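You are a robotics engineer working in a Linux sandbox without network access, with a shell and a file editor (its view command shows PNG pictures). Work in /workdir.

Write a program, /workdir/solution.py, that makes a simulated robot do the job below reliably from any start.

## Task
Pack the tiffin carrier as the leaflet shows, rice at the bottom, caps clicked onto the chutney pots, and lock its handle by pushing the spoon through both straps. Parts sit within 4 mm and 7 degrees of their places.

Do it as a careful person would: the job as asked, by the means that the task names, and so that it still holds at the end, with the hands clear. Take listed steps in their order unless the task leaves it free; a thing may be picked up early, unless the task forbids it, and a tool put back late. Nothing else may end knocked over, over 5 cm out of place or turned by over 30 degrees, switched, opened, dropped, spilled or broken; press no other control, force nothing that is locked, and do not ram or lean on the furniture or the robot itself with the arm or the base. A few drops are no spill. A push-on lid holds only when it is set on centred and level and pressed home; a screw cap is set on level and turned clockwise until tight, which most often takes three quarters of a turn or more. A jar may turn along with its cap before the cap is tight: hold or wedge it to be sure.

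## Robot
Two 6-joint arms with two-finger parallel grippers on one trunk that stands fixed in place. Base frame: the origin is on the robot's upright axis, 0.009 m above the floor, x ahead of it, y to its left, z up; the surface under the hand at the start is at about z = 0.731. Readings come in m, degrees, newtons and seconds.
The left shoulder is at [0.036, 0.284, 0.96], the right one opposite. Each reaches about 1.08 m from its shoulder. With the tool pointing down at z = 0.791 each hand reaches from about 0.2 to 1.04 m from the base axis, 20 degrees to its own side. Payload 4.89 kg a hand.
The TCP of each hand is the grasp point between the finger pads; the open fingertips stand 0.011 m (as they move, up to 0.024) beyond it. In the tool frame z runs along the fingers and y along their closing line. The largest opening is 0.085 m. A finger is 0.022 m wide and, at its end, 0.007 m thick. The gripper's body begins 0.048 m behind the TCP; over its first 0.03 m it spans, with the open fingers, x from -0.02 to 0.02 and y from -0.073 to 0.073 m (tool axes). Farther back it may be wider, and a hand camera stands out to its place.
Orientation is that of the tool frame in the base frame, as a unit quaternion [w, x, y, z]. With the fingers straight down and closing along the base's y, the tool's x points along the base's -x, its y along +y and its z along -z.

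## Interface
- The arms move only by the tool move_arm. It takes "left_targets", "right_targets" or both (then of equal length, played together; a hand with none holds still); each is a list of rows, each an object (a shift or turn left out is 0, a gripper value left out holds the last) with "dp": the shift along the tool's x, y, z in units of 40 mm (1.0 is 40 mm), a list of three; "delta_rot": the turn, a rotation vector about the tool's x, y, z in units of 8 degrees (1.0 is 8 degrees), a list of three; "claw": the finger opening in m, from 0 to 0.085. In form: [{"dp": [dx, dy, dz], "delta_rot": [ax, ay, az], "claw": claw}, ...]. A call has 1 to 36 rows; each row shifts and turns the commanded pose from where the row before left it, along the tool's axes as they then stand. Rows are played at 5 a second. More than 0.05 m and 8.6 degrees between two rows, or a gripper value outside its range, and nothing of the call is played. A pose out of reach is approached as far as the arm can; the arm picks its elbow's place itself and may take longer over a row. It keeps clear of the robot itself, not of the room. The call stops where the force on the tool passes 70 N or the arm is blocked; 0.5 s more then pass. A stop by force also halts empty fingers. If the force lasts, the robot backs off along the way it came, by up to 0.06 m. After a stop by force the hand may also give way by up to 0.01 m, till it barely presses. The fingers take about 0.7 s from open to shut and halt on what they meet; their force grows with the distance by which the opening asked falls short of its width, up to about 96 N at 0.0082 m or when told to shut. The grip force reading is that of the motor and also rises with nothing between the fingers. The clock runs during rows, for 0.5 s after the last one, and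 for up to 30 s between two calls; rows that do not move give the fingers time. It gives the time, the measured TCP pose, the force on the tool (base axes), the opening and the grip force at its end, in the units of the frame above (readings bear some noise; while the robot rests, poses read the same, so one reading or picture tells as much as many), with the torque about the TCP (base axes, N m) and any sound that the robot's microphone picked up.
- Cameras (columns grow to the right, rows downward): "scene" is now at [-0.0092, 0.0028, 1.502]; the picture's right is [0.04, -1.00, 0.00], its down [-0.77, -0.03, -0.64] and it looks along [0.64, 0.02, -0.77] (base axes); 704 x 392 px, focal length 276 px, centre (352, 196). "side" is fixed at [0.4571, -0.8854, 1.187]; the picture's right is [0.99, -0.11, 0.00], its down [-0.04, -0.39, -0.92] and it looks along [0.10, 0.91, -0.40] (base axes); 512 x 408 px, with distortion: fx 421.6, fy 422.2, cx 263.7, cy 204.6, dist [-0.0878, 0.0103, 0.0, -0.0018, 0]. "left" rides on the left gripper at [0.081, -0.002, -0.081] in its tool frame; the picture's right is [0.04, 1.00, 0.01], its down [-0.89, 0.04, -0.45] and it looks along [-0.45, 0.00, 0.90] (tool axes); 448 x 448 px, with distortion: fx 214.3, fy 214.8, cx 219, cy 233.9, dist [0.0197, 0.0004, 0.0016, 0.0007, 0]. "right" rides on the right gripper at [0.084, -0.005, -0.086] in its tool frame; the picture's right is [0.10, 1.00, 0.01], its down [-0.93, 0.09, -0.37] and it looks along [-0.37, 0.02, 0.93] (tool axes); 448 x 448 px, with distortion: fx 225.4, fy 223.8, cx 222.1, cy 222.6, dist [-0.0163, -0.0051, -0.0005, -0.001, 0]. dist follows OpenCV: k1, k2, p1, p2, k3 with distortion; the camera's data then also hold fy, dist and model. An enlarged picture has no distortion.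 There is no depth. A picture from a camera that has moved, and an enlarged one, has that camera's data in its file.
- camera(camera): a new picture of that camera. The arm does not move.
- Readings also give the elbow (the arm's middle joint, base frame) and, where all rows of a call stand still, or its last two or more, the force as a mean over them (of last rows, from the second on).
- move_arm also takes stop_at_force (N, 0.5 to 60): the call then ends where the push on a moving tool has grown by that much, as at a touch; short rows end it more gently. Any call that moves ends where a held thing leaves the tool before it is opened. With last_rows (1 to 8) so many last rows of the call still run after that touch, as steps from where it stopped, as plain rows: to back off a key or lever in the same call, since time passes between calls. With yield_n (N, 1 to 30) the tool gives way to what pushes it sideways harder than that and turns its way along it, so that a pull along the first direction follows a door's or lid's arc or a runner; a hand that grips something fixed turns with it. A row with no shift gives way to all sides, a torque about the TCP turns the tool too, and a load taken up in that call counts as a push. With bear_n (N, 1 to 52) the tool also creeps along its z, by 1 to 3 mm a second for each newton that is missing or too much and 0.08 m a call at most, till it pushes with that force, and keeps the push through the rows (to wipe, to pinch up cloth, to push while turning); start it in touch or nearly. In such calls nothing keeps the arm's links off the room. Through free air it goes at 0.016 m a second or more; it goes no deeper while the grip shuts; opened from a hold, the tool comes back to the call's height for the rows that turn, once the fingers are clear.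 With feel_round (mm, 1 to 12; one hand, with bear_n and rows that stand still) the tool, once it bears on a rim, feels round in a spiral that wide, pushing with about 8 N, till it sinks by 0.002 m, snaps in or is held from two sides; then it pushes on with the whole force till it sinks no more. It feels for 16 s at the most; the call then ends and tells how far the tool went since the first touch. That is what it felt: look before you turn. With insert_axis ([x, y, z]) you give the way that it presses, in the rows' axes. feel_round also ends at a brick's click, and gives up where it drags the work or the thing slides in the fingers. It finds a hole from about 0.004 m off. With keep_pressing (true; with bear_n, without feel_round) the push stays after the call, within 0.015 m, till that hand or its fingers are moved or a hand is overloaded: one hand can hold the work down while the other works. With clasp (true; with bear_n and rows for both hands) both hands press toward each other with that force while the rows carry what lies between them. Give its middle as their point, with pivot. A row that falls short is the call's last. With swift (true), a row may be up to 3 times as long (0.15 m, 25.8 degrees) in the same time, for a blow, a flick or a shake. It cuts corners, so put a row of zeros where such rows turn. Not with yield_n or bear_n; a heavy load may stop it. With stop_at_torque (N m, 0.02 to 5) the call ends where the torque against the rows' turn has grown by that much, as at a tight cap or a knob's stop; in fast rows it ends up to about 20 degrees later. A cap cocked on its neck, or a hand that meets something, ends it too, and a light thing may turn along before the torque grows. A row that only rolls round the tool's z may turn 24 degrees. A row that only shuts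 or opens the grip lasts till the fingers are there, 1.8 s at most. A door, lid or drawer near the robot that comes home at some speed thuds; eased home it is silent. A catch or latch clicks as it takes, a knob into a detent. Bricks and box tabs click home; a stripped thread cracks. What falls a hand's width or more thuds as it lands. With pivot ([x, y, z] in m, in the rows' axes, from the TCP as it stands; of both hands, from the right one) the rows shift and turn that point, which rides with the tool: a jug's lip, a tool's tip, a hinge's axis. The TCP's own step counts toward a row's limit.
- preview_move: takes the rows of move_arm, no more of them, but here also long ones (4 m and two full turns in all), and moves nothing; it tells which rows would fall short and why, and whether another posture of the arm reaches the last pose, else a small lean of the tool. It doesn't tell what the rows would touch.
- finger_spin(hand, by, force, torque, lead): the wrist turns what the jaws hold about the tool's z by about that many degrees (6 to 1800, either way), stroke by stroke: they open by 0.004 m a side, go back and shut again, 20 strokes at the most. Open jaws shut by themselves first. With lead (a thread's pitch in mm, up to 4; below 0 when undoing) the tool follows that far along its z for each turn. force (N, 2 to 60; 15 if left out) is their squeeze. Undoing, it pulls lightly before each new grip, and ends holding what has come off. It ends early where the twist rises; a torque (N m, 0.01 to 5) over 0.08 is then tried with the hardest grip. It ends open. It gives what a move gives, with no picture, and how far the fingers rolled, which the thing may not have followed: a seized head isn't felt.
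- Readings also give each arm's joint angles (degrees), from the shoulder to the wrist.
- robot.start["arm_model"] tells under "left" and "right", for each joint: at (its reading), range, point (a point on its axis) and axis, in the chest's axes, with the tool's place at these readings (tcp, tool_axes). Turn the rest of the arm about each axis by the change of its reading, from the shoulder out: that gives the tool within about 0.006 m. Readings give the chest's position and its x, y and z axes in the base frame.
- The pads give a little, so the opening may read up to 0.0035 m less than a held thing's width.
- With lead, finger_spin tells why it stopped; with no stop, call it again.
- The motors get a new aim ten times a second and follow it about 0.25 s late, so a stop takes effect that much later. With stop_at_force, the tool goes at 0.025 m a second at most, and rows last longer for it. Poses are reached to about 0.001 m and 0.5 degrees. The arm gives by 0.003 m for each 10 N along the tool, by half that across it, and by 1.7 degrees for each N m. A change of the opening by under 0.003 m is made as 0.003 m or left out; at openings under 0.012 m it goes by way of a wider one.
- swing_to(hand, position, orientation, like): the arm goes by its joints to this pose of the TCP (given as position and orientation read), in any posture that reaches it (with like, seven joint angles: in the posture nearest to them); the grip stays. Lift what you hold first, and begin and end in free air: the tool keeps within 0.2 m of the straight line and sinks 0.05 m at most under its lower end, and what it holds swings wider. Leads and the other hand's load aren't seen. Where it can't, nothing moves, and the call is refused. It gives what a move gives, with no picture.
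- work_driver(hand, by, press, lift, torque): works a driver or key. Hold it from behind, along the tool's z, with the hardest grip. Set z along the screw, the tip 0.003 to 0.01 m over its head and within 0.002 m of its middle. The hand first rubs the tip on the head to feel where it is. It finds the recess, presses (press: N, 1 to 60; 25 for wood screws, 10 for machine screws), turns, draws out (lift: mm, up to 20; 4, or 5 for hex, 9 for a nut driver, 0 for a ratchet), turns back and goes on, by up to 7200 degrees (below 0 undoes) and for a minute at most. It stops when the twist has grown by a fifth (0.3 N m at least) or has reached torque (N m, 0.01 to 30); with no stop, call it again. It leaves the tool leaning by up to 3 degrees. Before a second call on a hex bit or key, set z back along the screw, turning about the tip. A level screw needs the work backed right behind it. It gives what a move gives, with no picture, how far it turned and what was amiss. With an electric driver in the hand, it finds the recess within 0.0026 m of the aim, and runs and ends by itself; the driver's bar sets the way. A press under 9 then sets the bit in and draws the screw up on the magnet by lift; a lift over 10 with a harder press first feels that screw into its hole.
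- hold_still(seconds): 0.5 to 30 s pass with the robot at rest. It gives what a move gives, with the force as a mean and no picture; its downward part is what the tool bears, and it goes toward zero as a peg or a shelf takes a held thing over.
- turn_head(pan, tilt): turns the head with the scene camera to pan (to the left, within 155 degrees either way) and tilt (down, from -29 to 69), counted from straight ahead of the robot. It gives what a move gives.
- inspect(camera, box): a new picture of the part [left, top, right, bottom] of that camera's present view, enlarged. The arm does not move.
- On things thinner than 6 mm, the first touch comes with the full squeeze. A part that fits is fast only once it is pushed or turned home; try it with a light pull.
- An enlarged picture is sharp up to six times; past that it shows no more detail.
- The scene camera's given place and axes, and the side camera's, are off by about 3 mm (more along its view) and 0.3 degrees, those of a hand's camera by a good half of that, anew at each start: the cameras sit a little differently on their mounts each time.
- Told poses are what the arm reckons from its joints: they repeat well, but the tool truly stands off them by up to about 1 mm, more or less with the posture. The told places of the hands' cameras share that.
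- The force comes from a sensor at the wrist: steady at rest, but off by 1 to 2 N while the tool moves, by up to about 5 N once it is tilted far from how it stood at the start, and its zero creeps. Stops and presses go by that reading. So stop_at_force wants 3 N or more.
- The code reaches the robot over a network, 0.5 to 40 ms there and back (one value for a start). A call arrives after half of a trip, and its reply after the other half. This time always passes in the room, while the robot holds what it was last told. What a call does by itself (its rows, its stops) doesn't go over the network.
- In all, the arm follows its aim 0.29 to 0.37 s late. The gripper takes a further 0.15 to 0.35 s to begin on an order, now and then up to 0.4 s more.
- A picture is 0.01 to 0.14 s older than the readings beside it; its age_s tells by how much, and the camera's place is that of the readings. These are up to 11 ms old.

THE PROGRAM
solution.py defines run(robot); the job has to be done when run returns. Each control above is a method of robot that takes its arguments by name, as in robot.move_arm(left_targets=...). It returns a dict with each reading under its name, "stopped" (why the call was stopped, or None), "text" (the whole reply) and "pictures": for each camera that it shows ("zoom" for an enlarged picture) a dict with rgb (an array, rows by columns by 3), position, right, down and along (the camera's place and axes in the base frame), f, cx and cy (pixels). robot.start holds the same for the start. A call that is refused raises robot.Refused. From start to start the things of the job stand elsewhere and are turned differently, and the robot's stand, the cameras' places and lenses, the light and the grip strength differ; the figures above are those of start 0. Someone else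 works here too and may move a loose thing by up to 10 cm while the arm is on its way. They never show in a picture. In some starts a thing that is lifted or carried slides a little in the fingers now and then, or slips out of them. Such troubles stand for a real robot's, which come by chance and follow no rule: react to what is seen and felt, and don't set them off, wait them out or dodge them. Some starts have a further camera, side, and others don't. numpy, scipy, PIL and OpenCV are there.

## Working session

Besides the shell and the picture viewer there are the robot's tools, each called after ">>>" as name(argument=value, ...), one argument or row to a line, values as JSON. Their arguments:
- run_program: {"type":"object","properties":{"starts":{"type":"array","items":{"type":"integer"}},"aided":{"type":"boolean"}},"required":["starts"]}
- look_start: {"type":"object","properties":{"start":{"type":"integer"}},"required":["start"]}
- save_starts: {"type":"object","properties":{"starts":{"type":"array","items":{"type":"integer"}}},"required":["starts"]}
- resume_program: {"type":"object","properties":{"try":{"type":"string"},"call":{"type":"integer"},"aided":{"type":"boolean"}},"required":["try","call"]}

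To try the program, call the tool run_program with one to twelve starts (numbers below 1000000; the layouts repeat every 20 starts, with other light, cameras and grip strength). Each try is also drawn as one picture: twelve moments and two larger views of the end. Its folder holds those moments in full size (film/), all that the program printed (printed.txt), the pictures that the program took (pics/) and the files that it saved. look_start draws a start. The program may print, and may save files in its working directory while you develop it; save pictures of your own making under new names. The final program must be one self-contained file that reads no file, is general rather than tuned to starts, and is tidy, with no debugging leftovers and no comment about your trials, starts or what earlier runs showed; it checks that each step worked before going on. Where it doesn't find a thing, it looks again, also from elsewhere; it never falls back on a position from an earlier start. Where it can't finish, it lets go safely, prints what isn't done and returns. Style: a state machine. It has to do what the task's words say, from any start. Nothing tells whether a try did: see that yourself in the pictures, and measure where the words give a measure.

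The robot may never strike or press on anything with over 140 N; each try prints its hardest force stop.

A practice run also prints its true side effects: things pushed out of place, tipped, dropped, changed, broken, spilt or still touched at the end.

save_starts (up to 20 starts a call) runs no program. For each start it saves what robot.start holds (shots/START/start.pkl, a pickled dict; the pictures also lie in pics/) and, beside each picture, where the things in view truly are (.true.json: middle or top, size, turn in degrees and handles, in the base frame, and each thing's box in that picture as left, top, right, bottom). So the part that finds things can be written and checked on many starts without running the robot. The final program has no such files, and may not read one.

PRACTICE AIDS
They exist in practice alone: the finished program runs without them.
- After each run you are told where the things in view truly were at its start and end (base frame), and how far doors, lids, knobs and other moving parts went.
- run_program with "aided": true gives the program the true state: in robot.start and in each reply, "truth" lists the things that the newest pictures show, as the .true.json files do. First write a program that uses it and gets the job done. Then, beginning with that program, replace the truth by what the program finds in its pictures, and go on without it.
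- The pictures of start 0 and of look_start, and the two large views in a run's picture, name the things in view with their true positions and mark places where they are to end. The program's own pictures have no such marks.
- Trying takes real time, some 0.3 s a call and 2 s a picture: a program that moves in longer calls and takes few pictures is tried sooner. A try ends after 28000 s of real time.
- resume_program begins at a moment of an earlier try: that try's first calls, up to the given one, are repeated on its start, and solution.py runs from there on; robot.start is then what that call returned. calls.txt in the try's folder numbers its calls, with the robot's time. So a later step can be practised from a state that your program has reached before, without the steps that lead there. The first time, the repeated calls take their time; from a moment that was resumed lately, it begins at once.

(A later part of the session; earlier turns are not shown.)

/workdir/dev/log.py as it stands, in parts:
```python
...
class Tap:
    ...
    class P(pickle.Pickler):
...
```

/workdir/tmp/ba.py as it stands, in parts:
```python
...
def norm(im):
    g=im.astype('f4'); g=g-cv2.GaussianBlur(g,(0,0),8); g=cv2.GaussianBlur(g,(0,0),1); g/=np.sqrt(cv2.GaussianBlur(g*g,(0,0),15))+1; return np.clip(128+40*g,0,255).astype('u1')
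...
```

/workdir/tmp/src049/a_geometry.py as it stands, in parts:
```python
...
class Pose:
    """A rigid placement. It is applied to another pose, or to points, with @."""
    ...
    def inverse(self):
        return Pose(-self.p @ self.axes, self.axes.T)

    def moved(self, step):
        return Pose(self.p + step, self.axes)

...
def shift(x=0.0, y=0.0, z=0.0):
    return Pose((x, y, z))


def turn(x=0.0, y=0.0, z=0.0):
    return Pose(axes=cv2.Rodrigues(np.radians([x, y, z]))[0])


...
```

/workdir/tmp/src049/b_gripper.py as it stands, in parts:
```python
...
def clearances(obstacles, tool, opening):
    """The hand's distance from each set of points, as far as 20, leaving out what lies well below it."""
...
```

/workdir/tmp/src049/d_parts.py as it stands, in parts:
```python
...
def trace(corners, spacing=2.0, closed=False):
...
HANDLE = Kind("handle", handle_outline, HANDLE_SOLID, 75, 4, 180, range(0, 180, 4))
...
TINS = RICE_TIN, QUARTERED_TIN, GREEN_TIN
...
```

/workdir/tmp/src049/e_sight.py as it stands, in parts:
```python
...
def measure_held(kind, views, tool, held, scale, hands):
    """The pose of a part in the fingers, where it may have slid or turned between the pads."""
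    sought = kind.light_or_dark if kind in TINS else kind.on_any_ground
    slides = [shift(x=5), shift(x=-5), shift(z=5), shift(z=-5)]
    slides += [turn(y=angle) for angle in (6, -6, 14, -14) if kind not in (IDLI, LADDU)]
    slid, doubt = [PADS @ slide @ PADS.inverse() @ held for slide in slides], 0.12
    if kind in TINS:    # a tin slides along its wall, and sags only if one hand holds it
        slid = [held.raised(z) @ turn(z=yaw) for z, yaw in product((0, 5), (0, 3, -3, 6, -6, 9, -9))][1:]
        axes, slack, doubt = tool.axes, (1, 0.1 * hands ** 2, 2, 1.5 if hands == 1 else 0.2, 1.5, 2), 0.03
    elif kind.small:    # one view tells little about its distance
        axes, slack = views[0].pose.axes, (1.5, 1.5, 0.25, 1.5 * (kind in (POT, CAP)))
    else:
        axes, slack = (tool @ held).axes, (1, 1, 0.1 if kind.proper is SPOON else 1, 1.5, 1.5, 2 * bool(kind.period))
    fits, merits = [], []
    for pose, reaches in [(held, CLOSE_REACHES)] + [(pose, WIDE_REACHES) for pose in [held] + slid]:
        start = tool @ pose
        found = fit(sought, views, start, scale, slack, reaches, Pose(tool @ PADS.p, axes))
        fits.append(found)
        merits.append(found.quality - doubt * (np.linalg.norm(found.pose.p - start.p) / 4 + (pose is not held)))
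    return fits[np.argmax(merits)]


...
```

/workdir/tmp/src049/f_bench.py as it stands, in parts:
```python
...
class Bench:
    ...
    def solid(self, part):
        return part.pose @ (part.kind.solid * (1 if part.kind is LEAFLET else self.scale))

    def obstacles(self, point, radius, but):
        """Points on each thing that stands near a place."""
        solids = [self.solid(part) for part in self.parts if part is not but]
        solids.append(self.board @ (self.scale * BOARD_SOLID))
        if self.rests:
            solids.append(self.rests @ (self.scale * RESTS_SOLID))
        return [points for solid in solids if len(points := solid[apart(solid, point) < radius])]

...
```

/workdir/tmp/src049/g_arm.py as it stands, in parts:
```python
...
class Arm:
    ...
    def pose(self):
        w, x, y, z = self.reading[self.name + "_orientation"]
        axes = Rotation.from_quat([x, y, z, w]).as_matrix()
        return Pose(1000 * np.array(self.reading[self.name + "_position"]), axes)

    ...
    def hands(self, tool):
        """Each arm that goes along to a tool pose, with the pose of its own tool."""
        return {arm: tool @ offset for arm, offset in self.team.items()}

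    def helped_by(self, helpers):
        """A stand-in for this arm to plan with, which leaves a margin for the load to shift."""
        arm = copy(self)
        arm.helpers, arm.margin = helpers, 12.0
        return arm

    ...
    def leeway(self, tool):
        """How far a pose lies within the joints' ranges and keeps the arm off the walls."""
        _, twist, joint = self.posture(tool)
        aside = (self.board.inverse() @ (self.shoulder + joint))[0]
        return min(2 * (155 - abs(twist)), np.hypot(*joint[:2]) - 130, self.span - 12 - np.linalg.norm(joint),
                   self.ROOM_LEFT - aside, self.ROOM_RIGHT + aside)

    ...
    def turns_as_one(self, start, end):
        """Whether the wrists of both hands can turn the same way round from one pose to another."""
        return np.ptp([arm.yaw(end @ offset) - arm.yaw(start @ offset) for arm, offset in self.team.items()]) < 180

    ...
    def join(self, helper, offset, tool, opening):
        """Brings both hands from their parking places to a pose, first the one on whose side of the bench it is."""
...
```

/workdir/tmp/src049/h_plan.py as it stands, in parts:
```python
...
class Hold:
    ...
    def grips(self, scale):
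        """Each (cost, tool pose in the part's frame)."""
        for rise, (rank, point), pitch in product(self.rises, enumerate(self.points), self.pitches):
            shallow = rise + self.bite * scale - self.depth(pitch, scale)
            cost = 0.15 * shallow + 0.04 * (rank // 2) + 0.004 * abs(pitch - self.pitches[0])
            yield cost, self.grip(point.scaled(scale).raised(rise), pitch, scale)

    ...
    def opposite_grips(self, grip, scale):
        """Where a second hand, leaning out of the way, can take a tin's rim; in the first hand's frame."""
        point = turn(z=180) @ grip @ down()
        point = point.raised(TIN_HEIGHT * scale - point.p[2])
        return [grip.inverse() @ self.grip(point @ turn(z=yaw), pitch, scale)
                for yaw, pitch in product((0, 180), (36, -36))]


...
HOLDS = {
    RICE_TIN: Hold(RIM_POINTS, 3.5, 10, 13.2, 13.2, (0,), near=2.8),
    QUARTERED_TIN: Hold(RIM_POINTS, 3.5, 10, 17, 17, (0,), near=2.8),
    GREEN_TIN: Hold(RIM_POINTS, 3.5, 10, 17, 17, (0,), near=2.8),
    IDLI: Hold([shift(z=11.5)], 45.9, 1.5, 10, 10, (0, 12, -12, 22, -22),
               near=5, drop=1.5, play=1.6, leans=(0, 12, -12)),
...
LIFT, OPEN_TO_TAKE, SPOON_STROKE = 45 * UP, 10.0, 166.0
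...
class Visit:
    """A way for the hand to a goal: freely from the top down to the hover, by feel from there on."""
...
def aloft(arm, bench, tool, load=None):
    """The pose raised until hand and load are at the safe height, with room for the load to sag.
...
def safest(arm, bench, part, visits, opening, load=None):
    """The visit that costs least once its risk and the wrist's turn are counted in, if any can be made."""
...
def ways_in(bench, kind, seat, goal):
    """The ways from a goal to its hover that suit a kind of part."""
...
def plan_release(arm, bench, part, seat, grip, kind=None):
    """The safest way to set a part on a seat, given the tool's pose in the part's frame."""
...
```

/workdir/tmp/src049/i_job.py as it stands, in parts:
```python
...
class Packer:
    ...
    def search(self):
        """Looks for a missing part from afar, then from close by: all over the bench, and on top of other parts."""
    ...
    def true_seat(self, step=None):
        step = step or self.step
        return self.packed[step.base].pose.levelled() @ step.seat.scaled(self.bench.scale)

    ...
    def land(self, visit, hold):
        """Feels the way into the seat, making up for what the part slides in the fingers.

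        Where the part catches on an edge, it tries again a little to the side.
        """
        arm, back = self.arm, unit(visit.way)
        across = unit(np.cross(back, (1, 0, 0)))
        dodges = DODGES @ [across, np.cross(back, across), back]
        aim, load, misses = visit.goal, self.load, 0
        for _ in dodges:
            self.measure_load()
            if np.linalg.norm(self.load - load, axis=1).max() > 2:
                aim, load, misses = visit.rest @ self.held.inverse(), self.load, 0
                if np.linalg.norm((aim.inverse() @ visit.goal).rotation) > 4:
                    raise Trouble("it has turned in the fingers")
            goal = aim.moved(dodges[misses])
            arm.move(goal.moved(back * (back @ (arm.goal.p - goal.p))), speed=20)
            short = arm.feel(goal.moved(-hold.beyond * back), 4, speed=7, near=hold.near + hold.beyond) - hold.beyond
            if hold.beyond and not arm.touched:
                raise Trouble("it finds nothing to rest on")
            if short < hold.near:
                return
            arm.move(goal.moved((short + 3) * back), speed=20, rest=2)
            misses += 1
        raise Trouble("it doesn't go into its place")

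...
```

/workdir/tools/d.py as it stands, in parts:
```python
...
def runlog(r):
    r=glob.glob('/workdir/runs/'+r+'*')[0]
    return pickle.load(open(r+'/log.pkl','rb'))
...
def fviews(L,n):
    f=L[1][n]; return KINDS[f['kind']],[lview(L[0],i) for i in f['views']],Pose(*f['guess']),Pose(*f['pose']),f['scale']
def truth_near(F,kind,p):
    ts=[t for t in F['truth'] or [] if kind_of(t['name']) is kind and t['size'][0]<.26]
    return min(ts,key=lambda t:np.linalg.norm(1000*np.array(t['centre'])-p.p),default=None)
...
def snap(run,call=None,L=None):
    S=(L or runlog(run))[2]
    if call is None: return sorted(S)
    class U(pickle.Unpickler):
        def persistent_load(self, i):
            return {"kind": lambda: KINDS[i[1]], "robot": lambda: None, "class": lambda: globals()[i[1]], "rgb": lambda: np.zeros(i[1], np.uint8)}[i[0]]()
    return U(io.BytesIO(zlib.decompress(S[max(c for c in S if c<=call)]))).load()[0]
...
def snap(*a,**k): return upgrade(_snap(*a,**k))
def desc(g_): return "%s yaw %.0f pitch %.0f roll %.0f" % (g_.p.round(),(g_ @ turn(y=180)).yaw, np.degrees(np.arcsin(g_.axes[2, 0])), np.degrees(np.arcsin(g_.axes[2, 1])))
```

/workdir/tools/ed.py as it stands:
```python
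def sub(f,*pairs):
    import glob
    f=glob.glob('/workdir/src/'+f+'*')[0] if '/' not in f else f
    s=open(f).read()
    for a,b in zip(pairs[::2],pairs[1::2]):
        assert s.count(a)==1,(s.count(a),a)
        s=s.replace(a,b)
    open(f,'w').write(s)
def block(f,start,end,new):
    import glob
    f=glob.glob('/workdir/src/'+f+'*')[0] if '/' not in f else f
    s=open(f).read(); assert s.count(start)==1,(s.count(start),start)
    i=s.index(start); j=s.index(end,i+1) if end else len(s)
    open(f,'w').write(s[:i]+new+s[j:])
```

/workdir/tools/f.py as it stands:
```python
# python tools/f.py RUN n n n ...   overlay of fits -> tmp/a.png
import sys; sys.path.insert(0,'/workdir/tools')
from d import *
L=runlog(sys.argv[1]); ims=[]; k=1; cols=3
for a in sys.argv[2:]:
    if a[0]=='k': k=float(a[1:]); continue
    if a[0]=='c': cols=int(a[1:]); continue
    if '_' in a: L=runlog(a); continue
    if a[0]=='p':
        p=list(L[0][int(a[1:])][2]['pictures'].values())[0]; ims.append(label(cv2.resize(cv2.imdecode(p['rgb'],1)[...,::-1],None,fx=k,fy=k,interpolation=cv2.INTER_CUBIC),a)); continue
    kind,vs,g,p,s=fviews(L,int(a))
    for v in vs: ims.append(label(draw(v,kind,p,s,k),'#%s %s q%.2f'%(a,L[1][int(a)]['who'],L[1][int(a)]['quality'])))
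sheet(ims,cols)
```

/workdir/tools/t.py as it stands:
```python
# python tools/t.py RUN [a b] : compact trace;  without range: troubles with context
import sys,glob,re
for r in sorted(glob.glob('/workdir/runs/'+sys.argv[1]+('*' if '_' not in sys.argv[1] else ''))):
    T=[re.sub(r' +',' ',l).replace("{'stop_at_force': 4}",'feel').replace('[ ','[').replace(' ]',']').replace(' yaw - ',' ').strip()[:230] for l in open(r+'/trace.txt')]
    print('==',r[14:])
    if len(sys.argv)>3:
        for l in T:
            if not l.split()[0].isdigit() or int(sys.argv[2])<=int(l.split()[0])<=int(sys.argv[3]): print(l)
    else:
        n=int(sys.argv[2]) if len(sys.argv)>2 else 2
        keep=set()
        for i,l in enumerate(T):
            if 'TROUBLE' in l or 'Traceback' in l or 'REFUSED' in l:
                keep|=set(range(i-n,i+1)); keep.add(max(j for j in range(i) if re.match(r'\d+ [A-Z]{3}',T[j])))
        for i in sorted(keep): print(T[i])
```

```bash
cd /workdir && python - <<'E'
import glob,re,collections
S=collections.defaultdict(list)
for r in sorted(glob.glob('/workdir/runs/0[34][2459]_*')+glob.glob('/workdir/runs/028_*')):
    T=open(r+'/trace.txt').read().split('\n'); goal=None;cur=None
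    for l in T:
        m=re.search(r'cost [\d.]+ \[ *([-\d.]+) +([-\d.]+) +([-\d.]+)',l)
        if m: goal=float(m[3])
        m=re.match(r' *\d+ ([A-Z_]{3,}) (\w+)',l)
        if m:
            if cur and cur[2]: S[cur[0]].append((r[14:17]+'_'+r[23:],[round(z-cur[1],1) for z in cur[2] if z],m[1]))
            cur=[m[2],goal,[]] if m[1]=='PLACE' else None
        elif cur:
            if 'measure_load' in l: cur[2].append(None)
            m=re.search(r"stop_at_force.*?\[ *([-\d.]+) +([-\d.]+) +([-\d.]+)",l)
            if m and cur[2]: cur[2][-1]=float(m[3])
import numpy as np
for k,v in S.items():
    one=[x[1][0] for x in v if len(x[1])==1]
    print(k,len(v),'first-time',len(one),np.percentile(one,[0,10,50,90,100]).round(1))
    for x in v:
        if len(x[1])>2: print('   ',x[0],' '.join(map(str,x[1])),x[2])
E
```

```text
rice 62 first-time 55 [-1.9 -1.2  0.1  3.6  8. ]
    049_140 4.2 4.6 4.5 4.2 4.8 4.6 5.3 4.8 4.5 4.9 5.2 4.6 4.3 RECOVER
    049_140 5.2 5.5 5.8 5.1 6.3 4.3 6.5 5.2 6.2 5.6 6.2 5.0 5.4 RECOVER
    049_140 6.7 6.8 7.5 8.1 8.0 7.3 6.9 7.6 8.1 7.5 7.0 7.1 6.0 RECOVER
    049_140 3.6 4.0 4.3 3.4 4.2 4.0 3.5 4.4 3.7 3.9 3.6 4.2 3.8 RECOVER
    049_140 3.9 3.6 3.8 3.8 4.4 4.1 3.6 3.6 3.5 3.8 3.8 3.8 3.7 RECOVER
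quartered 59 first-time 53 [-3.1 -1.5  0.   1.8  4. ]
    035_106 6.8 6.4 6.8 6.5 CHECK
    035_107 3.0 2.6 2.7 3.0 2.6 2.8 3.0 2.9 2.7 3.0 1.8 CHECK
    035_107 2.8 2.4 2.5 2.2 2.6 2.7 2.4 4.9 2.6 2.5 3.0 4.1 2.8 RECOVER
    035_107 97.1 44.8 21.9 2.4 0.7 CHECK
idli 188 first-time 187 [-0.9 -0.3  0.1  0.6  2.5]
green 60 first-time 51 [-3.2 -0.9  0.2  2.2  4.8]
    034_80 55.3 56.2 56.3 56.1 56.0 55.8 56.2 56.1 56.1 56.0 55.9 56.3 56.0 RECOVER
    034_80 56.5 56.9 56.3 56.7 56.7 56.8 56.8 56.6 56.5 56.8 56.7 56.3 56.6 RECOVER
pot 112 first-time 109 [-2.9  0.4  0.8  1.3  6.5]
    028_21 7.9 8.3 4.1 CHECK
    049_143 7.4 8.7 3.6 CHECK
cap 112 first-time 107 [-3.2 -0.9 -0.3  0.3  2.6]
    035_103 5.4 5.5 5.6 5.5 5.5 5.5 5.4 5.6 5.4 5.8 5.5 5.7 5.6 RECOVER
    035_103 5.7 5.6 5.7 5.9 5.8 5.9 5.5 5.7 5.7 5.8 5.7 5.8 5.7 RECOVER
    035_103 5.9 5.6 5.7 5.8 5.4 5.6 5.7 5.5 5.5 5.5 5.6 5.6 5.5 RECOVER
    049_145 3.6 4.3 0.7 CHECK
laddu 93 first-time 93 [-0.6 -0.3  0.2  0.6  1. ]
lid 53 first-time 53 [-0.6 -0.3  0.1  0.8  1.3]
handle 62 first-time 58 [-8.7 -3.8  0.2  1.5 24.6]
    034_68 32.4 32.4 32.2 -5.3 CHECK
    034_80 12.2 12.9 14.8 12.9 -1.0 CHECK
spoon 24 first-time 12 [-3.7 -3.2 -0.2  0.3  0.7]
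    028_20 -0.7 1.6 -0.2 1.2 -0.4 -1.6 0.1 0.5 -0.2 -1.6 -1.2 0.2 0.4 RECOVER
    028_20 0.2 1.6 -0.2 -0.7 0.6 1.8 2.3 0.5 -1.9 CHECK
    028_20 -0.2 1.0 -0.3 1.6 -0.3 -0.4 0.9 -0.6 -0.9 -1.4 1.0 -1.3 -0.6 RECOVER
    028_20 0.6 -0.9 1.4 RECOVER
    028_20 0.1 1.2 -0.1 -0.8 0.2 2.5 CHECK
    028_21 -0.2 0.6 0.0 RECOVER
    028_21 0.1 0.7 0.0 -2.4 CHECK
    028_25 1.4 1.2 0.6 -0.9 -0.8 0.8 0.2 -2.1 CHECK
    028_43 0.6 0.4 0.7 -1.0 -0.6 2.7 2.2 0.0 -0.6 -1.9 -2.2 -0.3 1.3 RECOVER
    028_43 0.6 1.2 0.6 -1.4 -0.4 2.2 1.6 0.8 -1.4 RECOVER
    028_43 0.2 0.8 0.6 -0.7 -1.0 2.2 2.0 -0.1 -1.0 -2.7 -2.4 -0.1 1.3 RECOVER
    028_43 0.2 1.0 0.1 -0.3 -0.9 2.4 1.1 0.6 -1.2 -2.4 -2.5 -0.3 1.5 RECOVER
```

```bash
cd /workdir && cat > tools/land.py <<'E'
import glob,re,collections,sys
import numpy as np
S=collections.defaultdict(list)
for r in sorted(sum((glob.glob('/workdir/runs/%s_*'%a) for a in sys.argv[1:]),[])):
    T=open(r+'/trace.txt').read().split('\n'); goal=None;cur=None;hand='l'
    for l in T:
        m=re.search(r'cost [\d.]+ \[ *([-\d.]+) +([-\d.]+) +([-\d.]+)',l)
        if m: goal=float(m[3])
        m=re.match(r' *\d+ ([A-Z_]{3,}) (\w+)',l)
        if m:
            if m[1]=='TAKE': hand=l.split()[-1][0]
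            if cur and cur[2]: S[cur[0]].append((r[14:17]+'_'+r[23:],[round(z-cur[1],1) for z in cur[2] if z],m[1]))
            cur=[m[2],goal,[]] if m[1]=='PLACE' else None
        elif cur:
            if 'measure_load' in l: cur[2].append(None)
            m=re.search(hand+r" \{'stop_at_force.*?\[ *([-\d.]+) +([-\d.]+) +([-\d.]+)",l)
            if m and cur[2]: cur[2][-1]=float(m[3])
for k,v in S.items():
    one=[x[1][0] for x in v if len(x[1])==1]
    print(k,len(v),'first-time',len(one),np.percentile(one,[0,10,50,90,100]).round(1),' | '.join('%s %s'%(x[0],' '.join(map(str,x[1][:6]))) for x in v if len(x[1])>1))
E
python tools/land.py 034 035 049 | grep -E "^(quart|green|rice|lid)"; python tools/t.py 049_start143 55 135 | grep -v -E "^[0-9]+ [lr] \[|laddu|idli|pot|handle|spoon|quartered" | cut -c1-140 | head -60
```

```text
rice 39 first-time 32 [-1.9 -1.1 -0.   1.7  2.6] 035_105 136.2 1.2 | 035_109 2.1 1.8 | 049_140 5.0 5.0 5.0 4.9 4.8 4.9 | 049_140 4.8 4.8 4.6 4.7 4.7 4.8 | 049_140 5.2 5.1 5.2 5.2 5.1 5.3 | 049_140 3.1 2.8 2.8 2.9 2.9 2.9 | 049_140 3.2 3.4 3.3 3.4 3.3 3.3
quartered 36 first-time 30 [-2.9 -1.2  0.3  1.4  2.3] 034_66 4.5 2.4 | 035_104 58.1 0.1 | 035_106 3.8 2.8 2.4 2.0 | 035_107 3.0 2.6 2.7 3.0 2.6 2.8 | 035_107 2.8 2.4 2.5 2.2 2.6 2.7 | 035_107 97.1 44.8 21.9 2.4 0.7
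green 36 first-time 28 [-1.4 -0.4  0.8  1.5  1.7] 034_66 49.9 0.7 | 034_80 55.3 56.2 56.3 56.1 56.0 55.8 | 034_80 56.5 56.9 56.3 56.7 56.7 56.8 | 034_82 78.7 0.7 | 035_103 47.6 1.1 | 035_104 54.5 3.4 | 049_120 47.6 1.3 | 049_140 38.9 1.1
lid 31 first-time 31 [-0.3 -0.2  0.2  0.8  1. ] 
== 049_start143
55 LOOK rice tin right
60 #3 look rice tin q 0.69 [480.8 200.6 750.6] d [1.3 -0. -1.] yaw 29.1 tilt 0.0 | err [0.8 -0.4 0.1] yaw 0.1 tilt* 0
60 PLAN rice tin
60 cost 0.68 [450.4 255.2 809.4] yaw -151 pitch -0.0 roll 0.0 way [0. 0. 45.] cpu 0.5
60 TAKE rice tin left
65 l claw 13.6 [450.3 255.1 1016.4] F [0.4, 0.0, 1.8] w 13.7 g 0.0
65 r claw 13.6 [502.8 141.4 1017.7] F [0.6, -0.5, 0.9] w 13.7 g 0.1
67 #5 take rice tin q 0.87 [480.4 200.1 750.4] d [-0.4 -0.5 -0.1] yaw 28.9 tilt 0.0 | err [0.4 -0.9 -0.1] yaw -0.1 tilt* 0
68 l feel [450. 255. 840.7] F [-0.1, -0.2, 1.4] w 13.7 g 0.2
68 r feel [502.9 140.8 842.6] F [0.9, 0.5, 1.4] w 13.7 g 0.0
69 l feel [450.6 255. 821.7] F [-0.1, 0.1, 2.1] w 13.7 g 0.2 TOUCH
69 r feel [502.6 139.9 823.1] F [0.6, -0.6, 0.3] w 13.7 g 0.1 TOUCH
70 l feel [450.6 255. 821.7] F [-0.1, 0.0, 2.2] w 13.7 g 0.2 TOUCH
70 r feel [502.5 141. 822.1] F [0.6, -0.3, 0.8] w 13.7 g 0.0 TOUCH
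70 !! TROUBLE the fingers met something
70 RECOVER rice tin
74 LOOK rice tin left
78 #7 look rice tin q 0.65 [484.1 296.6 750.4] d [0.1 1.7 -1.2] yaw 28.7 tilt 0.0 | err [0.1 0.6 -0.1] yaw 0.7 tilt* 0
78 !! TROUBLE it isn't where it was last seen
78 RECOVER rice tin
78 LOOK rice tin left
82 #10 look rice tin q 0.64 [484.8 295.9 748.7] d [0.7 -0.7 -1.7] yaw 28.7 tilt 0.0 | err [0.8 -0.1 -1.8] yaw 0.7 tilt* 0
82 PLAN rice tin
82 cost 0.79 [454.9 350.7 807.5] yaw 29 pitch -0.0 roll 0.0 way [0. 0. 45.] cpu 0.4
82 TAKE rice tin left
87 l claw 13.6 [453.8 351.2 1015.7] F [0.3, -0.3, 1.2] w 13.7 g 0.0
87 r claw 13.6 [507.2 238. 1018.3] F [0.7, -1.0, 0.5] w 13.7 g 0.1
89 #11 take rice tin q 0.81 [485.5 296.4 750.] d [0.6 0.4 1.3] yaw 28.7 tilt 0.0 | err [1.5 0.4 -0.5] yaw 0.7 tilt* 0
90 l feel [455.5 351.7 839.7] F [0.4, -0.5, 1.8] w 13.7 g 0.1
90 r feel [507.4 236.5 842.] F [0.9, -0.8, 1.0] w 13.7 g 0.1
91 l feel [455.1 350.9 808.] F [-0.5, -0.2, 1.6] w 13.7 g 0.1
91 r feel [507.5 236.5 810.5] F [0.9, -0.5, 1.1] w 13.7 g 0.1
92 l claw 0.0 [455.2 350.6 808.1] F [0.0, -1.6, 1.9] w 3.5 g 63.8
92 r claw 0.0 [507.3 237.3 810.4] F [0.5, 0.9, 1.0] w 3.9 g 63.0
93 l {'stop_at_force': 9} [455.1 350.6 851.7] F [0.1, -2.8, 0.6] w 3.5 g 63.3
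93 r {'stop_at_force': 9} [507.1 237. 853.] F [0.6, 1.7, -3.9] w 3.9 g 63.7
94 #12 measure_load rice tin q 0.69 [485.1 296. 793.5] d [-0.1 -0. 0.] yaw 28.8 tilt 0.8 | err [1.4 0.1 -0.] yaw 0.8 tilt* 1
95 AIM rice tin
95 SET_ASIDE rice tin
97 l feel [448.2 272.7 839.8] F [-1.4, -5.5, -2.2] w 3.9 g 62.9
97 r feel [483.8 152.5 842.3] F [1.6, 4.6, 0.4] w 3.1 g 62.8
98 l feel [448.8 272.7 830.] F [-1.9, -4.1, -2.2] w 3.9 g 63.6
98 r feel [484.1 152.4 832.6] F [2.7, 4.2, 0.5] w 3.1 g 62.4
99 l feel [448.6 272.2 813.1] F [-1.1, -3.4, -3.8] w 3.9 g 63.6 TOUCH
99 r feel [484.1 152.4 815.1] F [0.8, 3.5, -0.2] w 3.1 g 62.6 TOUCH
100 l claw 13.6 [449.6 273.5 812.] F [0.0, -0.2, 1.4] w 14.0 g 0.0
100 r claw 13.6 [483.4 152.2 815.2] F [0.7, -0.1, 0.6] w 14.0 g 0.0
104 !! TROUBLE it was set aside for a better grip
104 RECOVER rice tin
104 LOOK rice tin left
108 #13 look rice tin q 0.68 [471.4 215.4 750.8] d [-0.6 -0.2 -0.8] yaw 20.6 tilt 0.0 | err [0.4 -0.6 0.3] yaw 0.6 tilt* 0
108 PLAN rice tin
108 cost 0.77 [449.4 273.9 809.6] yaw 21 pitch -0.0 roll 0.0 way [0. 0. 45.] cpu 0.5
108 TAKE rice tin left
115 l claw 13.6 [451.7 273.4 1016.6] F [0.5, 0.6, 1.8] w 14.0 g 0.1
115 r claw 13.6 [484.1 153.7 1018.3] F [0.9, -1.2, 0.1] w 14.0 g 0.1
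118 #14 take rice tin q 0.83 [471.6 215.7 750.7] d [0.3 0.4 -0.1] yaw 20.8 tilt 0.0 | err [0.6 -0.3 0.2] yaw 0.8 tilt* 0
119 l feel [449.8 274.2 841.2] F [0.0, -0.1, 1.5] w 14.0 g 0.0
119 r feel [484.9 154.3 842.7] F [1.2, -0.1, 1.1] w 14.0 g 0.1
```

```bash
cd /workdir && grep -h -E "SET_ASIDE" runs/049_start1{20,43}/trace.txt; cat > tmp/y4.py <<'E'
import sys; sys.path.insert(0,'/workdir/tools')
from d import *
for a in sys.argv[1:]:
    run,c=a.split(':'); P=snap(run,int(c)); arm=P.arm; b=P.bench; seat=P.true_seat(); grip=P.held.inverse()
    print(a,'planned seat',P.seat.p,'true',seat.p,'take',desc(P.visit.goal))
    for yaw in (0,180):
        goal=seat@turn(z=yaw)@grip; hov=goal.moved(ways_in(b,P.part.kind,seat,goal)[0]); top=aloft(arm,b,hov,P.load)
        for p in (goal,hov,top):
            H=arm.hands(p)
            print('  ',yaw,desc(p),'lee',[round(x.leeway(q)) for x,q in H.items()],'room',round((sum(x.side*(q@x.wrist)[1] for x,q in H.items())-80)/2),'gap',[round(clearances(b.obstacles(goal.p,350,P.part),q,13.5).min(),1) for q in H.values()])
E
python tmp/y4.py 049_start143:95 049_start120:74
```

```text
  73 SET_ASIDE rice tin 
  95 SET_ASIDE rice tin 
 124 SET_ASIDE rice tin Traceback (most recent call last):
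  File "/workdir/tmp/y4.py", line 5, in <module>
    print(a,'planned seat',P.seat.p,'true',seat.p,'take',desc(P.visit.goal))
                                                              ^^^^^^^^^^^^
AttributeError: 'NoneType' object has no attribute 'goal'
```

```bash
cd /workdir && sed -i "s/,'take',desc(P.visit.goal))/)/" tmp/y4.py; python tmp/y4.py 049_start143:95 049_start143:124 049_start120:73
```

```text
049_start143:95 planned seat [643.97  30.33 754.95] true [643.97  30.33 754.95]
   0 [582.  23. 813.] yaw 95 pitch -1 roll 0 lee [68, 147] room 29 gap [np.float64(20.0), np.float64(1.1)]
   0 [582.  23. 994.] yaw 95 pitch -1 roll 0 lee [68, 147] room 29 gap [np.float64(20.0), np.float64(20.0)]
   0 [ 582.   23. 1016.] yaw 95 pitch -1 roll 0 lee [68, 146] room 29 gap [np.float64(20.0), np.float64(20.0)]
   180 [706.  37. 813.] yaw -85 pitch -1 roll 0 lee [161, 61] room -109 gap [np.float64(20.0), np.float64(1.1)]
   180 [706.  37. 994.] yaw -85 pitch -1 roll 0 lee [111, 61] room -109 gap [np.float64(20.0), np.float64(20.0)]
   180 [ 706.   37. 1032.] yaw -85 pitch -9 roll 12 lee [164, 46] room -105 gap [np.float64(20.0), np.float64(20.0)]
049_start143:124 planned seat [643.97  30.33 754.95] true [643.97  30.33 754.95]
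   0 [582.  24. 814.] yaw 95 pitch -1 roll -0 lee [69, 148] room 30 gap [np.float64(20.0), np.float64(1.9)]
   0 [582.  24. 995.] yaw 95 pitch -1 roll -0 lee [69, 148] room 30 gap [np.float64(20.0), np.float64(20.0)]
   0 [ 582.   24. 1017.] yaw 95 pitch -1 roll -0 lee [69, 147] room 30 gap [np.float64(20.0), np.float64(20.0)]
   180 [706.  37. 814.] yaw -85 pitch -1 roll -0 lee [161, 60] room -110 gap [np.float64(20.0), np.float64(1.9)]
   180 [706.  37. 995.] yaw -85 pitch -1 roll -0 lee [111, 60] room -110 gap [np.float64(20.0), np.float64(20.0)]
   180 [ 706.   37. 1033.] yaw -85 pitch -9 roll 12 lee [164, 45] room -105 gap [np.float64(20.0), np.float64(20.0)]
049_start120:73 planned seat [695.68  31.29 747.07] true [695.68  31.29 747.07]
   0 [635.  28. 806.] yaw -88 pitch 0 roll -0 lee [180, 108] room 34 gap [np.float64(20.0), np.float64(0.8)]
   0 [635.  28. 982.] yaw -88 pitch 0 roll -0 lee [165, 108] room 34 gap [np.float64(20.0), np.float64(20.0)]
   0 [ 635.   28. 1004.] yaw -88 pitch 0 roll -0 lee [156, 108] room 34 gap [np.float64(20.0), np.float64(20.0)]
   180 [757.  34. 806.] yaw 92 pitch 0 roll -0 lee [88, 74] room -114 gap [np.float64(20.0), np.float64(0.8)]
   180 [757.  34. 982.] yaw 92 pitch 0 roll -0 lee [71, 34] room -114 gap [np.float64(20.0), np.float64(20.0)]
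   180 [ 757.   34. 1020.] yaw 92 pitch 8 roll -13 lee [89, 49] room -109 gap [np.float64(20.0), np.float64(20.0)]
```

```bash
cd /workdir && cat src/b_gripper.py && python - <<'E'
import sys; sys.path.insert(0,'/workdir/tools')
from d import *
for run in ('049_start140','049_start120','049_start143','049_start141','049_start149'):
    P=snap(run,62); b=P.bench; part=P.part; seat=P.true_seat(); hold=HOLDS[part.kind]; s=b.scale
    print(run,desc(P.visit.goal),'%.2f'%P.visit.cost)
    for arm in P.arms:
      for cost,grip in list(hold.grips(s))[:6]:
        for k,off in enumerate(hold.opposite_grips(grip,s)):
            team=arm.helped_by({arm.other:off})
            rel=plan_release(team,b,part,seat,grip)
            if rel:
                goals=[Visit(cost,part.pose@turn(z=y)@grip,LIFT) for y in (0,180)]
                take=safest(team,b,part,goals,13.5,grip.inverse()@(s*part.kind.solid))
                if take and team.turns_as_one(take.goal,rel.goal): print('  ',arm.name[0],grip.p[:2].round(),k,'rel %.2f take %.2f'%(rel.cost,take.cost),[round(float(clearances([b.solid(b.frame)],q,13.5).min()),1) for q in team.hands(rel.goal).values()])
E
```

```text
# ----------------------------------------------------------------------------------------------------- gripper

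WIDE_OPEN = 85.0
PADS = shift(z=18)      # about where the pads touch what they hold


def finger_reach(opening):
    """How far the fingertips stand beyond the TCP: they swing on links."""
    return np.sqrt(57.5 ** 2 - (opening / 2 - 5.7) ** 2) - 33


@lru_cache(8)
def gripper_boxes(opening):
    """The hand as boxes in the tool frame, indexed by box, axis and (low, high)."""
    y, z = opening / 2, finger_reach(opening)
    finger = [(-11, 11, y, y + 7.5, z - 38, z),
              (-7.5, 7.5, y + 7.5, y + 12, z - 38, z - 6),
              (-7.5, 7.5, y + 7.5, y + 14, z - 38, z - 9),
              (-13, 13, y + 1, y + 16, z - 60, z - 38),
              (-7.5, 7.5, y + 14, y + 33, z - 60, z - 42),
              (-18, 18, 5, y + 12, -88, z - 60),
              (-6, 6, y + 12, y / 2 + 54, -58, z - 60),
              (-6, 6, 20, 71, -86, -55)]
    mirrored = [(x0, x1, -y1, -y0, z0, z1) for x0, x1, y0, y1, z0, z1 in finger]
    body = [(-13, 13, -43, 43, -110, -50), (-55, -30, -17, 17, -123, -81),
            (-38, 38, -22, 22, -240, -99), (-22, 22, -38, 38, -240, -99), (-31, 31, -31, 31, -240, -99)]
    camera = [(62, 104, -19, 19, -120, -79), (35, 75, -8, 8, -128, -101)]
    return np.array(finger + mirrored + body + camera, np.float32).reshape(-1, 3, 2)


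def gripper_points(opening):
    return np.vstack([lattice(*(span(low, high, 12) for low, high in box)) for box in gripper_boxes(opening)])


def lowest_point(tool, opening):
    return tool.p[2] + (gripper_boxes(opening) * tool.axes[2][:, None]).min(axis=2).sum(axis=1).min()


def clearances(obstacles, tool, opening):
    """The hand's distance from each set of points, as far as 20, leaving out what lies well below it."""
    boxes, floor = gripper_boxes(opening), lowest_point(tool, opening) - 1.5
    distances = np.full(len(obstacles), 20.0)
    for index, points in enumerate(obstacles):
        local = tool.inverse() @ points[points[:, 2] > floor]
        local = local[np.all(np.abs(local - (25, 0, -105)) < (100, 95, 155), axis=1), None].astype(np.float32)
        gaps = np.maximum(np.maximum(boxes[:, :, 0] - local, local - boxes[:, :, 1]), 0)
        distances[index] = np.sqrt(np.einsum("ijk,ijk->ij", gaps, gaps).min(initial=400))
    return distances
049_start140 [482. 198. 803.] yaw -90 pitch -0 roll 0 0.68
   l [-0. 62.] 0 rel 0.67 take 0.15 [20.0, 2.7]
   l [-0. 62.] 1 rel 0.61 take 0.09 [20.0, 2.7]
   l [-0. 62.] 2 rel 0.61 take 0.09 [20.0, 2.7]
   l [-0. 62.] 3 rel 0.67 take 0.15 [20.0, 2.7]
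   l [ -0. -62.] 0 rel 0.69 take 0.16 [20.0, 2.7]
   l [ -0. -62.] 1 rel 0.60 take 0.08 [20.0, 2.7]
   l [ -0. -62.] 2 rel 0.60 take 0.08 [20.0, 2.7]
   l [ -0. -62.] 3 rel 0.69 take 0.16 [20.0, 2.7]
   r [-0. 62.] 0 rel 0.65 take 0.14 [20.0, 2.7]
   r [-0. 62.] 1 rel 0.61 take 0.09 [20.0, 2.7]
   r [-0. 62.] 2 rel 0.61 take 0.09 [20.0, 2.7]
   r [-0. 62.] 3 rel 0.65 take 0.14 [20.0, 2.7]
   r [ -0. -62.] 0 rel 0.63 take 0.13 [20.0, 2.7]
   r [ -0. -62.] 1 rel 0.63 take 0.11 [20.0, 2.7]
   r [ -0. -62.] 2 rel 0.63 take 0.11 [20.0, 2.7]
   r [ -0. -62.] 3 rel 0.64 take 0.13 [20.0, 2.7]
049_start120 [482. 199. 801.] yaw -90 pitch -0 roll 0 0.85
   l [-0. 61.] 0 rel 0.84 take 0.15 [20.0, 1.6]
   l [-0. 61.] 1 rel 0.78 take 0.10 [20.0, 1.6]
   l [-0. 61.] 2 rel 0.78 take 0.10 [20.0, 1.6]
   l [-0. 61.] 3 rel 0.84 take 0.16 [20.0, 1.6]
   l [ -0. -61.] 0 rel 0.85 take 0.17 [20.0, 1.6]
   l [ -0. -61.] 1 rel 0.77 take 0.08 [20.0, 1.6]
   l [ -0. -61.] 2 rel 0.77 take 0.08 [20.0, 1.6]
   l [ -0. -61.] 3 rel 0.85 take 0.17 [20.0, 1.6]
   r [-0. 61.] 0 rel 0.82 take 0.15 [20.0, 1.6]
   r [-0. 61.] 1 rel 0.79 take 0.10 [20.0, 1.6]
   r [-0. 61.] 2 rel 0.79 take 0.10 [20.0, 1.6]
   r [-0. 61.] 3 rel 0.82 take 0.15 [20.0, 1.6]
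   r [ -0. -61.] 0 rel 0.81 take 0.14 [20.0, 1.6]
   r [ -0. -61.] 1 rel 0.80 take 0.11 [20.0, 1.6]
   r [ -0. -61.] 2 rel 0.80 take 0.11 [20.0, 1.6]
   r [ -0. -61.] 3 rel 0.81 take 0.14 [20.0, 1.6]
049_start143 [450. 255. 809.] yaw -151 pitch -0 roll 0 0.68
   l [-0. 62.] 3 rel 0.65 take 0.13 [20.0, 3.8]
   l [ -0. -62.] 1 rel 0.57 take 0.10 [20.0, 3.8]
   r [ -0. -62.] 2 rel 0.59 take 0.10 [20.0, 3.8]
049_start141 [588. 187. 818.] yaw -71 pitch -0 roll 0 0.59
   r [ -0. -64.] 0 rel 0.45 take 0.14 [20.0, 4.8]
   r [ -0. -64.] 3 rel 0.45 take 0.14 [20.0, 4.8]
049_start149 [613. 235. 811.] yaw 58 pitch -0 roll 0 0.72
   l [-0. 66.] 3 rel 0.32 take 0.40 [20.0, 7.0]
   l [ -0. -66.] 1 rel 0.31 take 0.42 [20.0, 7.0]
```

```bash
cd /workdir && python - <<'E'
import sys; sys.path.insert(0,'/workdir/tools')
from ed import *
sub('h_','product((0, 180), (36, -36))]','product((0, 180), (31, -31, 36, -36))]',
'13.2, 13.2, (0,), near=2.8)','13.2, 13.2, (0,), near=8)')
sub('i_','''            if short < hold.near:
                return
''','''            if short < hold.near + min(misses, 5) * (self.part.kind in TINS):   # a tin that sags touches down early
                return
''')
E
python tools/t.py 049_start142 8 | cut -c1-200 | head -44
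```

```text
== 049_start142
605 cost 0.12 [633.2 -7.7 952.2] yaw 85 pitch 51.9 roll 0.3 way [0. 0. 30.6] cpu 0.2
605 PLACE handle
608 r feel [633.2 -7. 982.4] F [2.5, 2.8, -1.4] w 16.7 g 36.2
609 #152 measure_load handle q 0.89 [631.9 -24. 928.4] d [0.3 4.2 2.9] yaw 85.5 tilt 0.8 | err [-0.1 7.7 12.9] yaw -0.5 tilt* 1
611 r feel [633.1 -10.4 965.7] F [2.4, 2.3, -0.4] w 16.7 g 35.9 TOUCH
612 r feel [633. -10.6 962.9] F [1.6, 2.0, -0.5] w 16.7 g 36.4 TOUCH
613 r feel [633. -10.6 962.9] F [2.1, 1.7, -0.3] w 16.7 g 36.0 TOUCH
615 #153 measure_load handle q 0.59 [632.1 -24.3 911.9] d [0.6 4.1 -0.1] yaw 85.1 tilt 5.9 | err [-0.2 6.9 13.2] yaw 0.1 tilt* 3
615 !! TROUBLE it has turned in the fingers
623 #156 remeasure straps q 0.82 [631.8 -30.2 745.2] d [0.3 -1. 0.] yaw 85.7 tilt 0.0
623 cost 0.12 [633.3 -11.2 947.7] yaw 86 pitch 57.3 roll 0.2 way [0. 0. 30.6] cpu 0.2
623 PLACE handle
626 r feel [633. -11.5 978.8] F [1.2, -1.0, 5.8] w 16.7 g 35.8
627 #157 measure_load handle q 0.91 [631.2 -31.6 926.7] d [-0.2 -0.9 0.2] yaw 85.7 tilt 1.0 | err [0.2 6.9 12.2] yaw -0.3 tilt* 3
629 r feel [633.1 -10.5 972.6] F [2.1, -1.8, -0.2] w 16.7 g 36.2 TOUCH
630 r feel [633.5 -10.7 972.3] F [1.8, -2.0, 2.2] w 16.7 g 35.9 TOUCH
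632 #158 measure_load handle q 0.92 [631.4 -35.7 923.6] d [-0.4 -4.4 0.6] yaw 85.9 tilt 6.3 | err [-0.4 7.3 11.9] yaw -0.1 tilt* 8
632 !! TROUBLE it has turned in the fingers
632 RECOVER handle
633 #159 measure_load handle q 0.92 [631.5 -35.7 923.5] d [0. -0. -0.1] yaw 85.8 tilt 6.1 | err [-0.4 7.2 11.8] yaw -0.2 tilt* 8
635 AIM handle
640 #160 measure_load handle q 0.91 [694.4 13.9 954.2] d [0.1 -0.6 0.] yaw 85.4 tilt 15.0 | err [-3.4 3.8 12.8] yaw -0.6 tilt* 13
640 #161 remeasure straps q 0.74 [632.9 -28.8 745.2] d [1.1 1.4 0.] yaw 86.3 tilt 0.0
640 cost 0.12 [634.5 -10.2 949.4] yaw 87 pitch 50.5 roll 0.6 way [0. 0. 30.6] cpu 0.2
640 PLACE handle
644 !! TROUBLE the right arm did not get where it was sent
644 RECOVER handle
645 #162 measure_load handle q 0.86 [633.6 -27.2 926.4] d [0.1 1.7 -3.6] yaw 86.1 tilt 1.2 | err [-0.6 7.3 8.9] yaw 0.1 tilt* 0
647 SET_ASIDE handle
650 r feel [471.1 -233.6 825.6] F [0.5, -0.8, -1.2] w 16.7 g 36.4
651 r feel [470.8 -233.3 813.6] F [0.5, -0.9, 0.1] w 16.7 g 35.9 TOUCH
652 r feel [471.2 -233.4 812.8] F [0.1, -1.0, 0.0] w 16.7 g 36.2 TOUCH
653 r feel [471.4 -233.2 812.5] F [0.2, -0.5, 0.9] w 16.7 g 36.0 TOUCH
654 r claw 26.8 [471.3 -233.3 812.8] F [0.3, -0.7, -0.2] w 26.7 g 0.1
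655 !! TROUBLE it was set aside for a better grip
```

```bash
cd /workdir && python tools/t.py 049_start142 585 605 | grep -E "handle|straps" | cut -c1-150; python - <<'E'
import sys; sys.path.insert(0,'/workdir/tools')
from d import *
L=runlog('049_start142')
for n in (150,152,153,157,158,162):
    F=L[1][n]; t=[t for t in F['truth'] if 'handle' in t['name']][0]; p=Pose(*F['pose'])
    print(n,F['kind'],t['centre'],t['size'],t['tilt'],(p@(0,0,27.6)).round(1),'ends z',(p@[(67,0,0),(-67,0,0)])[:,2].round(1),t.get('foot_top_z'))
for i in range(640,646):
    n,kw,q=L[0][i]; print(i,n,len(kw.get('right_targets',[])),q.get('right_position'),q.get('right_force'),q.get('stopped'),[l for l in q['text'].split('\n') if 'reach' in l or 'short' in l])
E
```

```text
586 LOOK handle right
590 #147 look handle q 0.67 [516.5 -39.8 747.5] d [-0.5 -1. 0.8] yaw 105.0 tilt 0.0 | err [-0.5 0.2 3.] yaw 0.0 tilt* 0
590 PLAN handle
590 TAKE handle right
593 #148 take handle q 0.79 [516.8 -38.9 747.2] d [0.3 0.8 -0.3] yaw 105.0 tilt 0.0 | err [-0.2 1.1 2.7] yaw -0.0 tilt* 0
599 #149 measure_load handle q 0.85 [516.5 -39.3 792.6] d [0.4 0.3 -0.1] yaw 104.8 tilt 0.1 | err [-0.5 1.7 2.1] yaw -0.2 tilt* 0
600 AIM handle
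605 #150 measure_load handle q 0.95 [704.8 32.1 954.1] d [0.4 5.8 0.4] yaw 86.5 tilt 19.5 | err [-1.8 1.9 10.1] yaw -1.5 tilt* 17
605 #151 remeasure straps q 0.63 [631.5 -29.2 745.2] d [0.5 1. 0.] yaw 85.2 tilt 0.0
605 PLACE handle
150 handle [0.701, 0.023, 0.97] [0.147, 0.027, 0.055] 17 [699.2  24.8 980.2] ends z [972.5 935.8] [0.924, 1.016]
152 handle [0.632, -0.032, 0.943] [0.147, 0.027, 0.055] 1 [631.9 -24.3 956. ] ends z [929.3 927.5] [0.915, 0.972]
153 handle [0.632, -0.034, 0.926] [0.147, 0.027, 0.055] 3 [631.8 -27.1 939.3] ends z [918.7 905. ] [0.895, 0.958]
157 handle [0.631, -0.038, 0.942] [0.147, 0.027, 0.055] 3 [631.2 -31.1 954.3] ends z [925.6 927.9] [0.91, 0.973]
158 handle [0.632, -0.04, 0.939] [0.147, 0.027, 0.055] 8 [631.6 -32.7 951. ] ends z [916.3 930.9] [0.902, 0.977]
162 handle [0.634, -0.034, 0.945] [0.147, 0.027, 0.055] 0 [633.4 -26.7 954. ] ends z [925.2 927.6] [0.917, 0.972]
640 inspect 0 None None None []
641 move_arm 4 [0.6353, -0.0107, 0.9975] [1.9, -1.4, -0.7] None []
642 move_arm 3 [0.635, -0.0108, 0.9842] [1.3, -3.3, 11.0] None []
643 move_arm 3 [0.6351, -0.0106, 0.9842] [0.3, -5.8, 20.8] None []
644 move_arm 3 [0.6346, -0.0105, 0.9841] [1.3, -6.8, 30.7] None []
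645 inspect 0 None None None []
```

```bash
cd /workdir; python tools/f.py 049_start142 149 150 152 162
```

```text
(no output)
```

View /workdir/tmp/a.png

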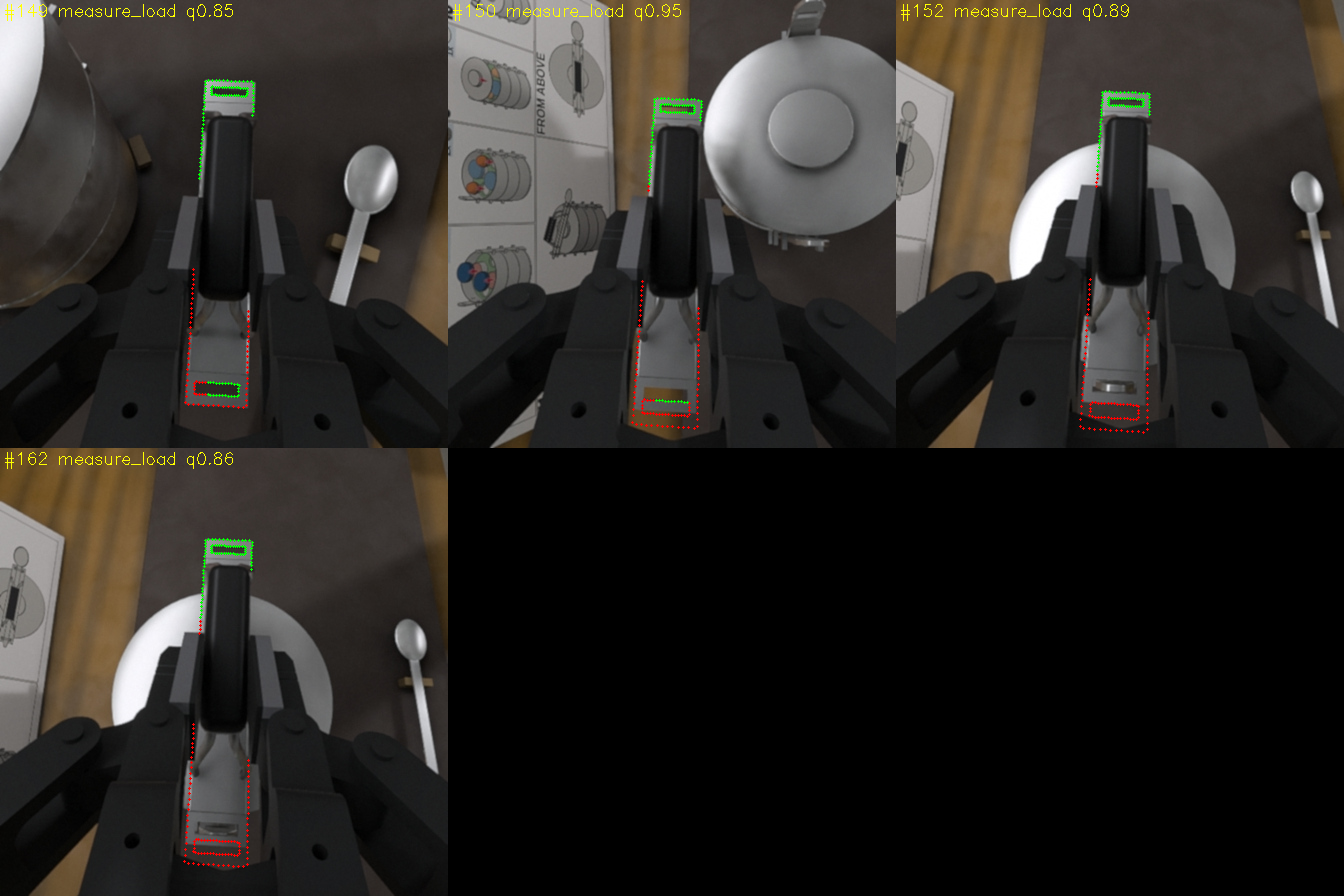

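```bash
cd /workdir && cat > tmp/y5.py <<'E'
import sys; sys.path.insert(0,'/workdir/tools')
from d import *
from multiprocessing import Pool
name=sys.argv[1]
def one(r):
    L=runlog(r); out=[]; held=None; lastn=-9
    for n,F in enumerate(L[1]):
        if F['who']=='take': held=None
        if F['who']=='measure_load' and F['kind']==name:
            k,vs,g,p,s=fviews(L,n); t=truth_near(F,k,p); tool=Pose(*F['views'][0][2])
            if not t: continue
            held=held or tool.inverse()@g
            f=measure_held(k,vs,tool,held,s,1)
            if f.quality>.58: held=tool.inverse()@f.pose
            c=1000*np.array(t['centre']); e=lambda q:np.linalg.norm(q@(0,0,500*t['size'][2])-c)
            if e(p)<30: out.append((e(p),e(f.pose),F['quality'],f.quality))
    return r,np.array(out).reshape(-1,4)
R=Pool(2).map(one,[r[14:] for r in sorted(glob.glob('/workdir/runs/03[24]_*')+glob.glob('/workdir/runs/04[3479]_*'))])
A=np.vstack([a for r,a in R]); print(len(A)); print(np.percentile(A,[0,5,50,90,100],axis=0).round(2))
for r,a in R:
    if len(a) and a[:,:2].max()>3.2: print(r,' '.join('%.0f>%.0f(%.2f)'%(x[0],x[1],x[3]) for x in a))
E
python - <<'E'
import sys; sys.path.insert(0,'/workdir/tools')
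from ed import *
sub('b_','(-18, 18, 5, y + 12, -88, z - 60)','(-18, 18, min(y + 2, 10), y + 12, -88, z - 60)')
sub('e_','''    slides = [shift(x=5), shift(x=-5), shift(z=5), shift(z=-5)]
''','''    slides = [shift(x=5), shift(x=-5), shift(z=5), shift(z=-5)]
    slides += [Pose(-depth * tool.axes[2]) for depth in (5, 10, 15) if kind is HANDLE]
''')
E
python tmp/y5.py handle
```

```text
160
[[ 0.08  0.09  0.55  0.66]
 [ 0.51  0.5   0.73  0.76]
 [ 1.57  1.62  0.9   0.88]
 [ 8.83  8.91  0.93  0.93]
 [15.   15.    0.97  0.95]]
032_start63 2>2(0.88) 4>6(0.77) 3>5(0.76)
034_start68 2>2(0.92) 3>3(0.93) 2>2(0.93) 2>2(0.72) 3>3(0.93) 3>3(0.92) 2>2(0.72) 2>2(0.92) 8>9(0.92) 9>9(0.91) 2>2(0.93) 3>3(0.92) 2>2(0.93) 2>2(0.66) 2>2(0.91) 2>2(0.93) 2>2(0.74) 2>2(0.91) 2>2(0.93) 2>2(0.93) 1>2(0.71) 3>3(0.93) 2>3(0.93) 1>2(0.71) 3>2(0.92) 9>9(0.94) 9>10(0.92) 9>9(0.93) 10>10(0.95) 9>9(0.94)
044_start102 1>1(0.89) 2>2(0.88) 9>9(0.86) 9>9(0.87) 9>9(0.88) 8>8(0.89)
047_start108 4>7(0.84) 4>7(0.89) 5>7(0.90)
049_start142 3>3(0.83) 10>10(0.77) 15>15(0.87) 15>15(0.69) 15>15(0.66) 14>14(0.87) 14>14(0.90) 14>14(0.91) 14>14(0.90) 14>14(0.86) 12>9(0.93) 2>3(0.86) 3>3(0.87) 3>3(0.79)
049_start146 3>3(0.82) 3>3(0.85) 3>3(0.82)
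```

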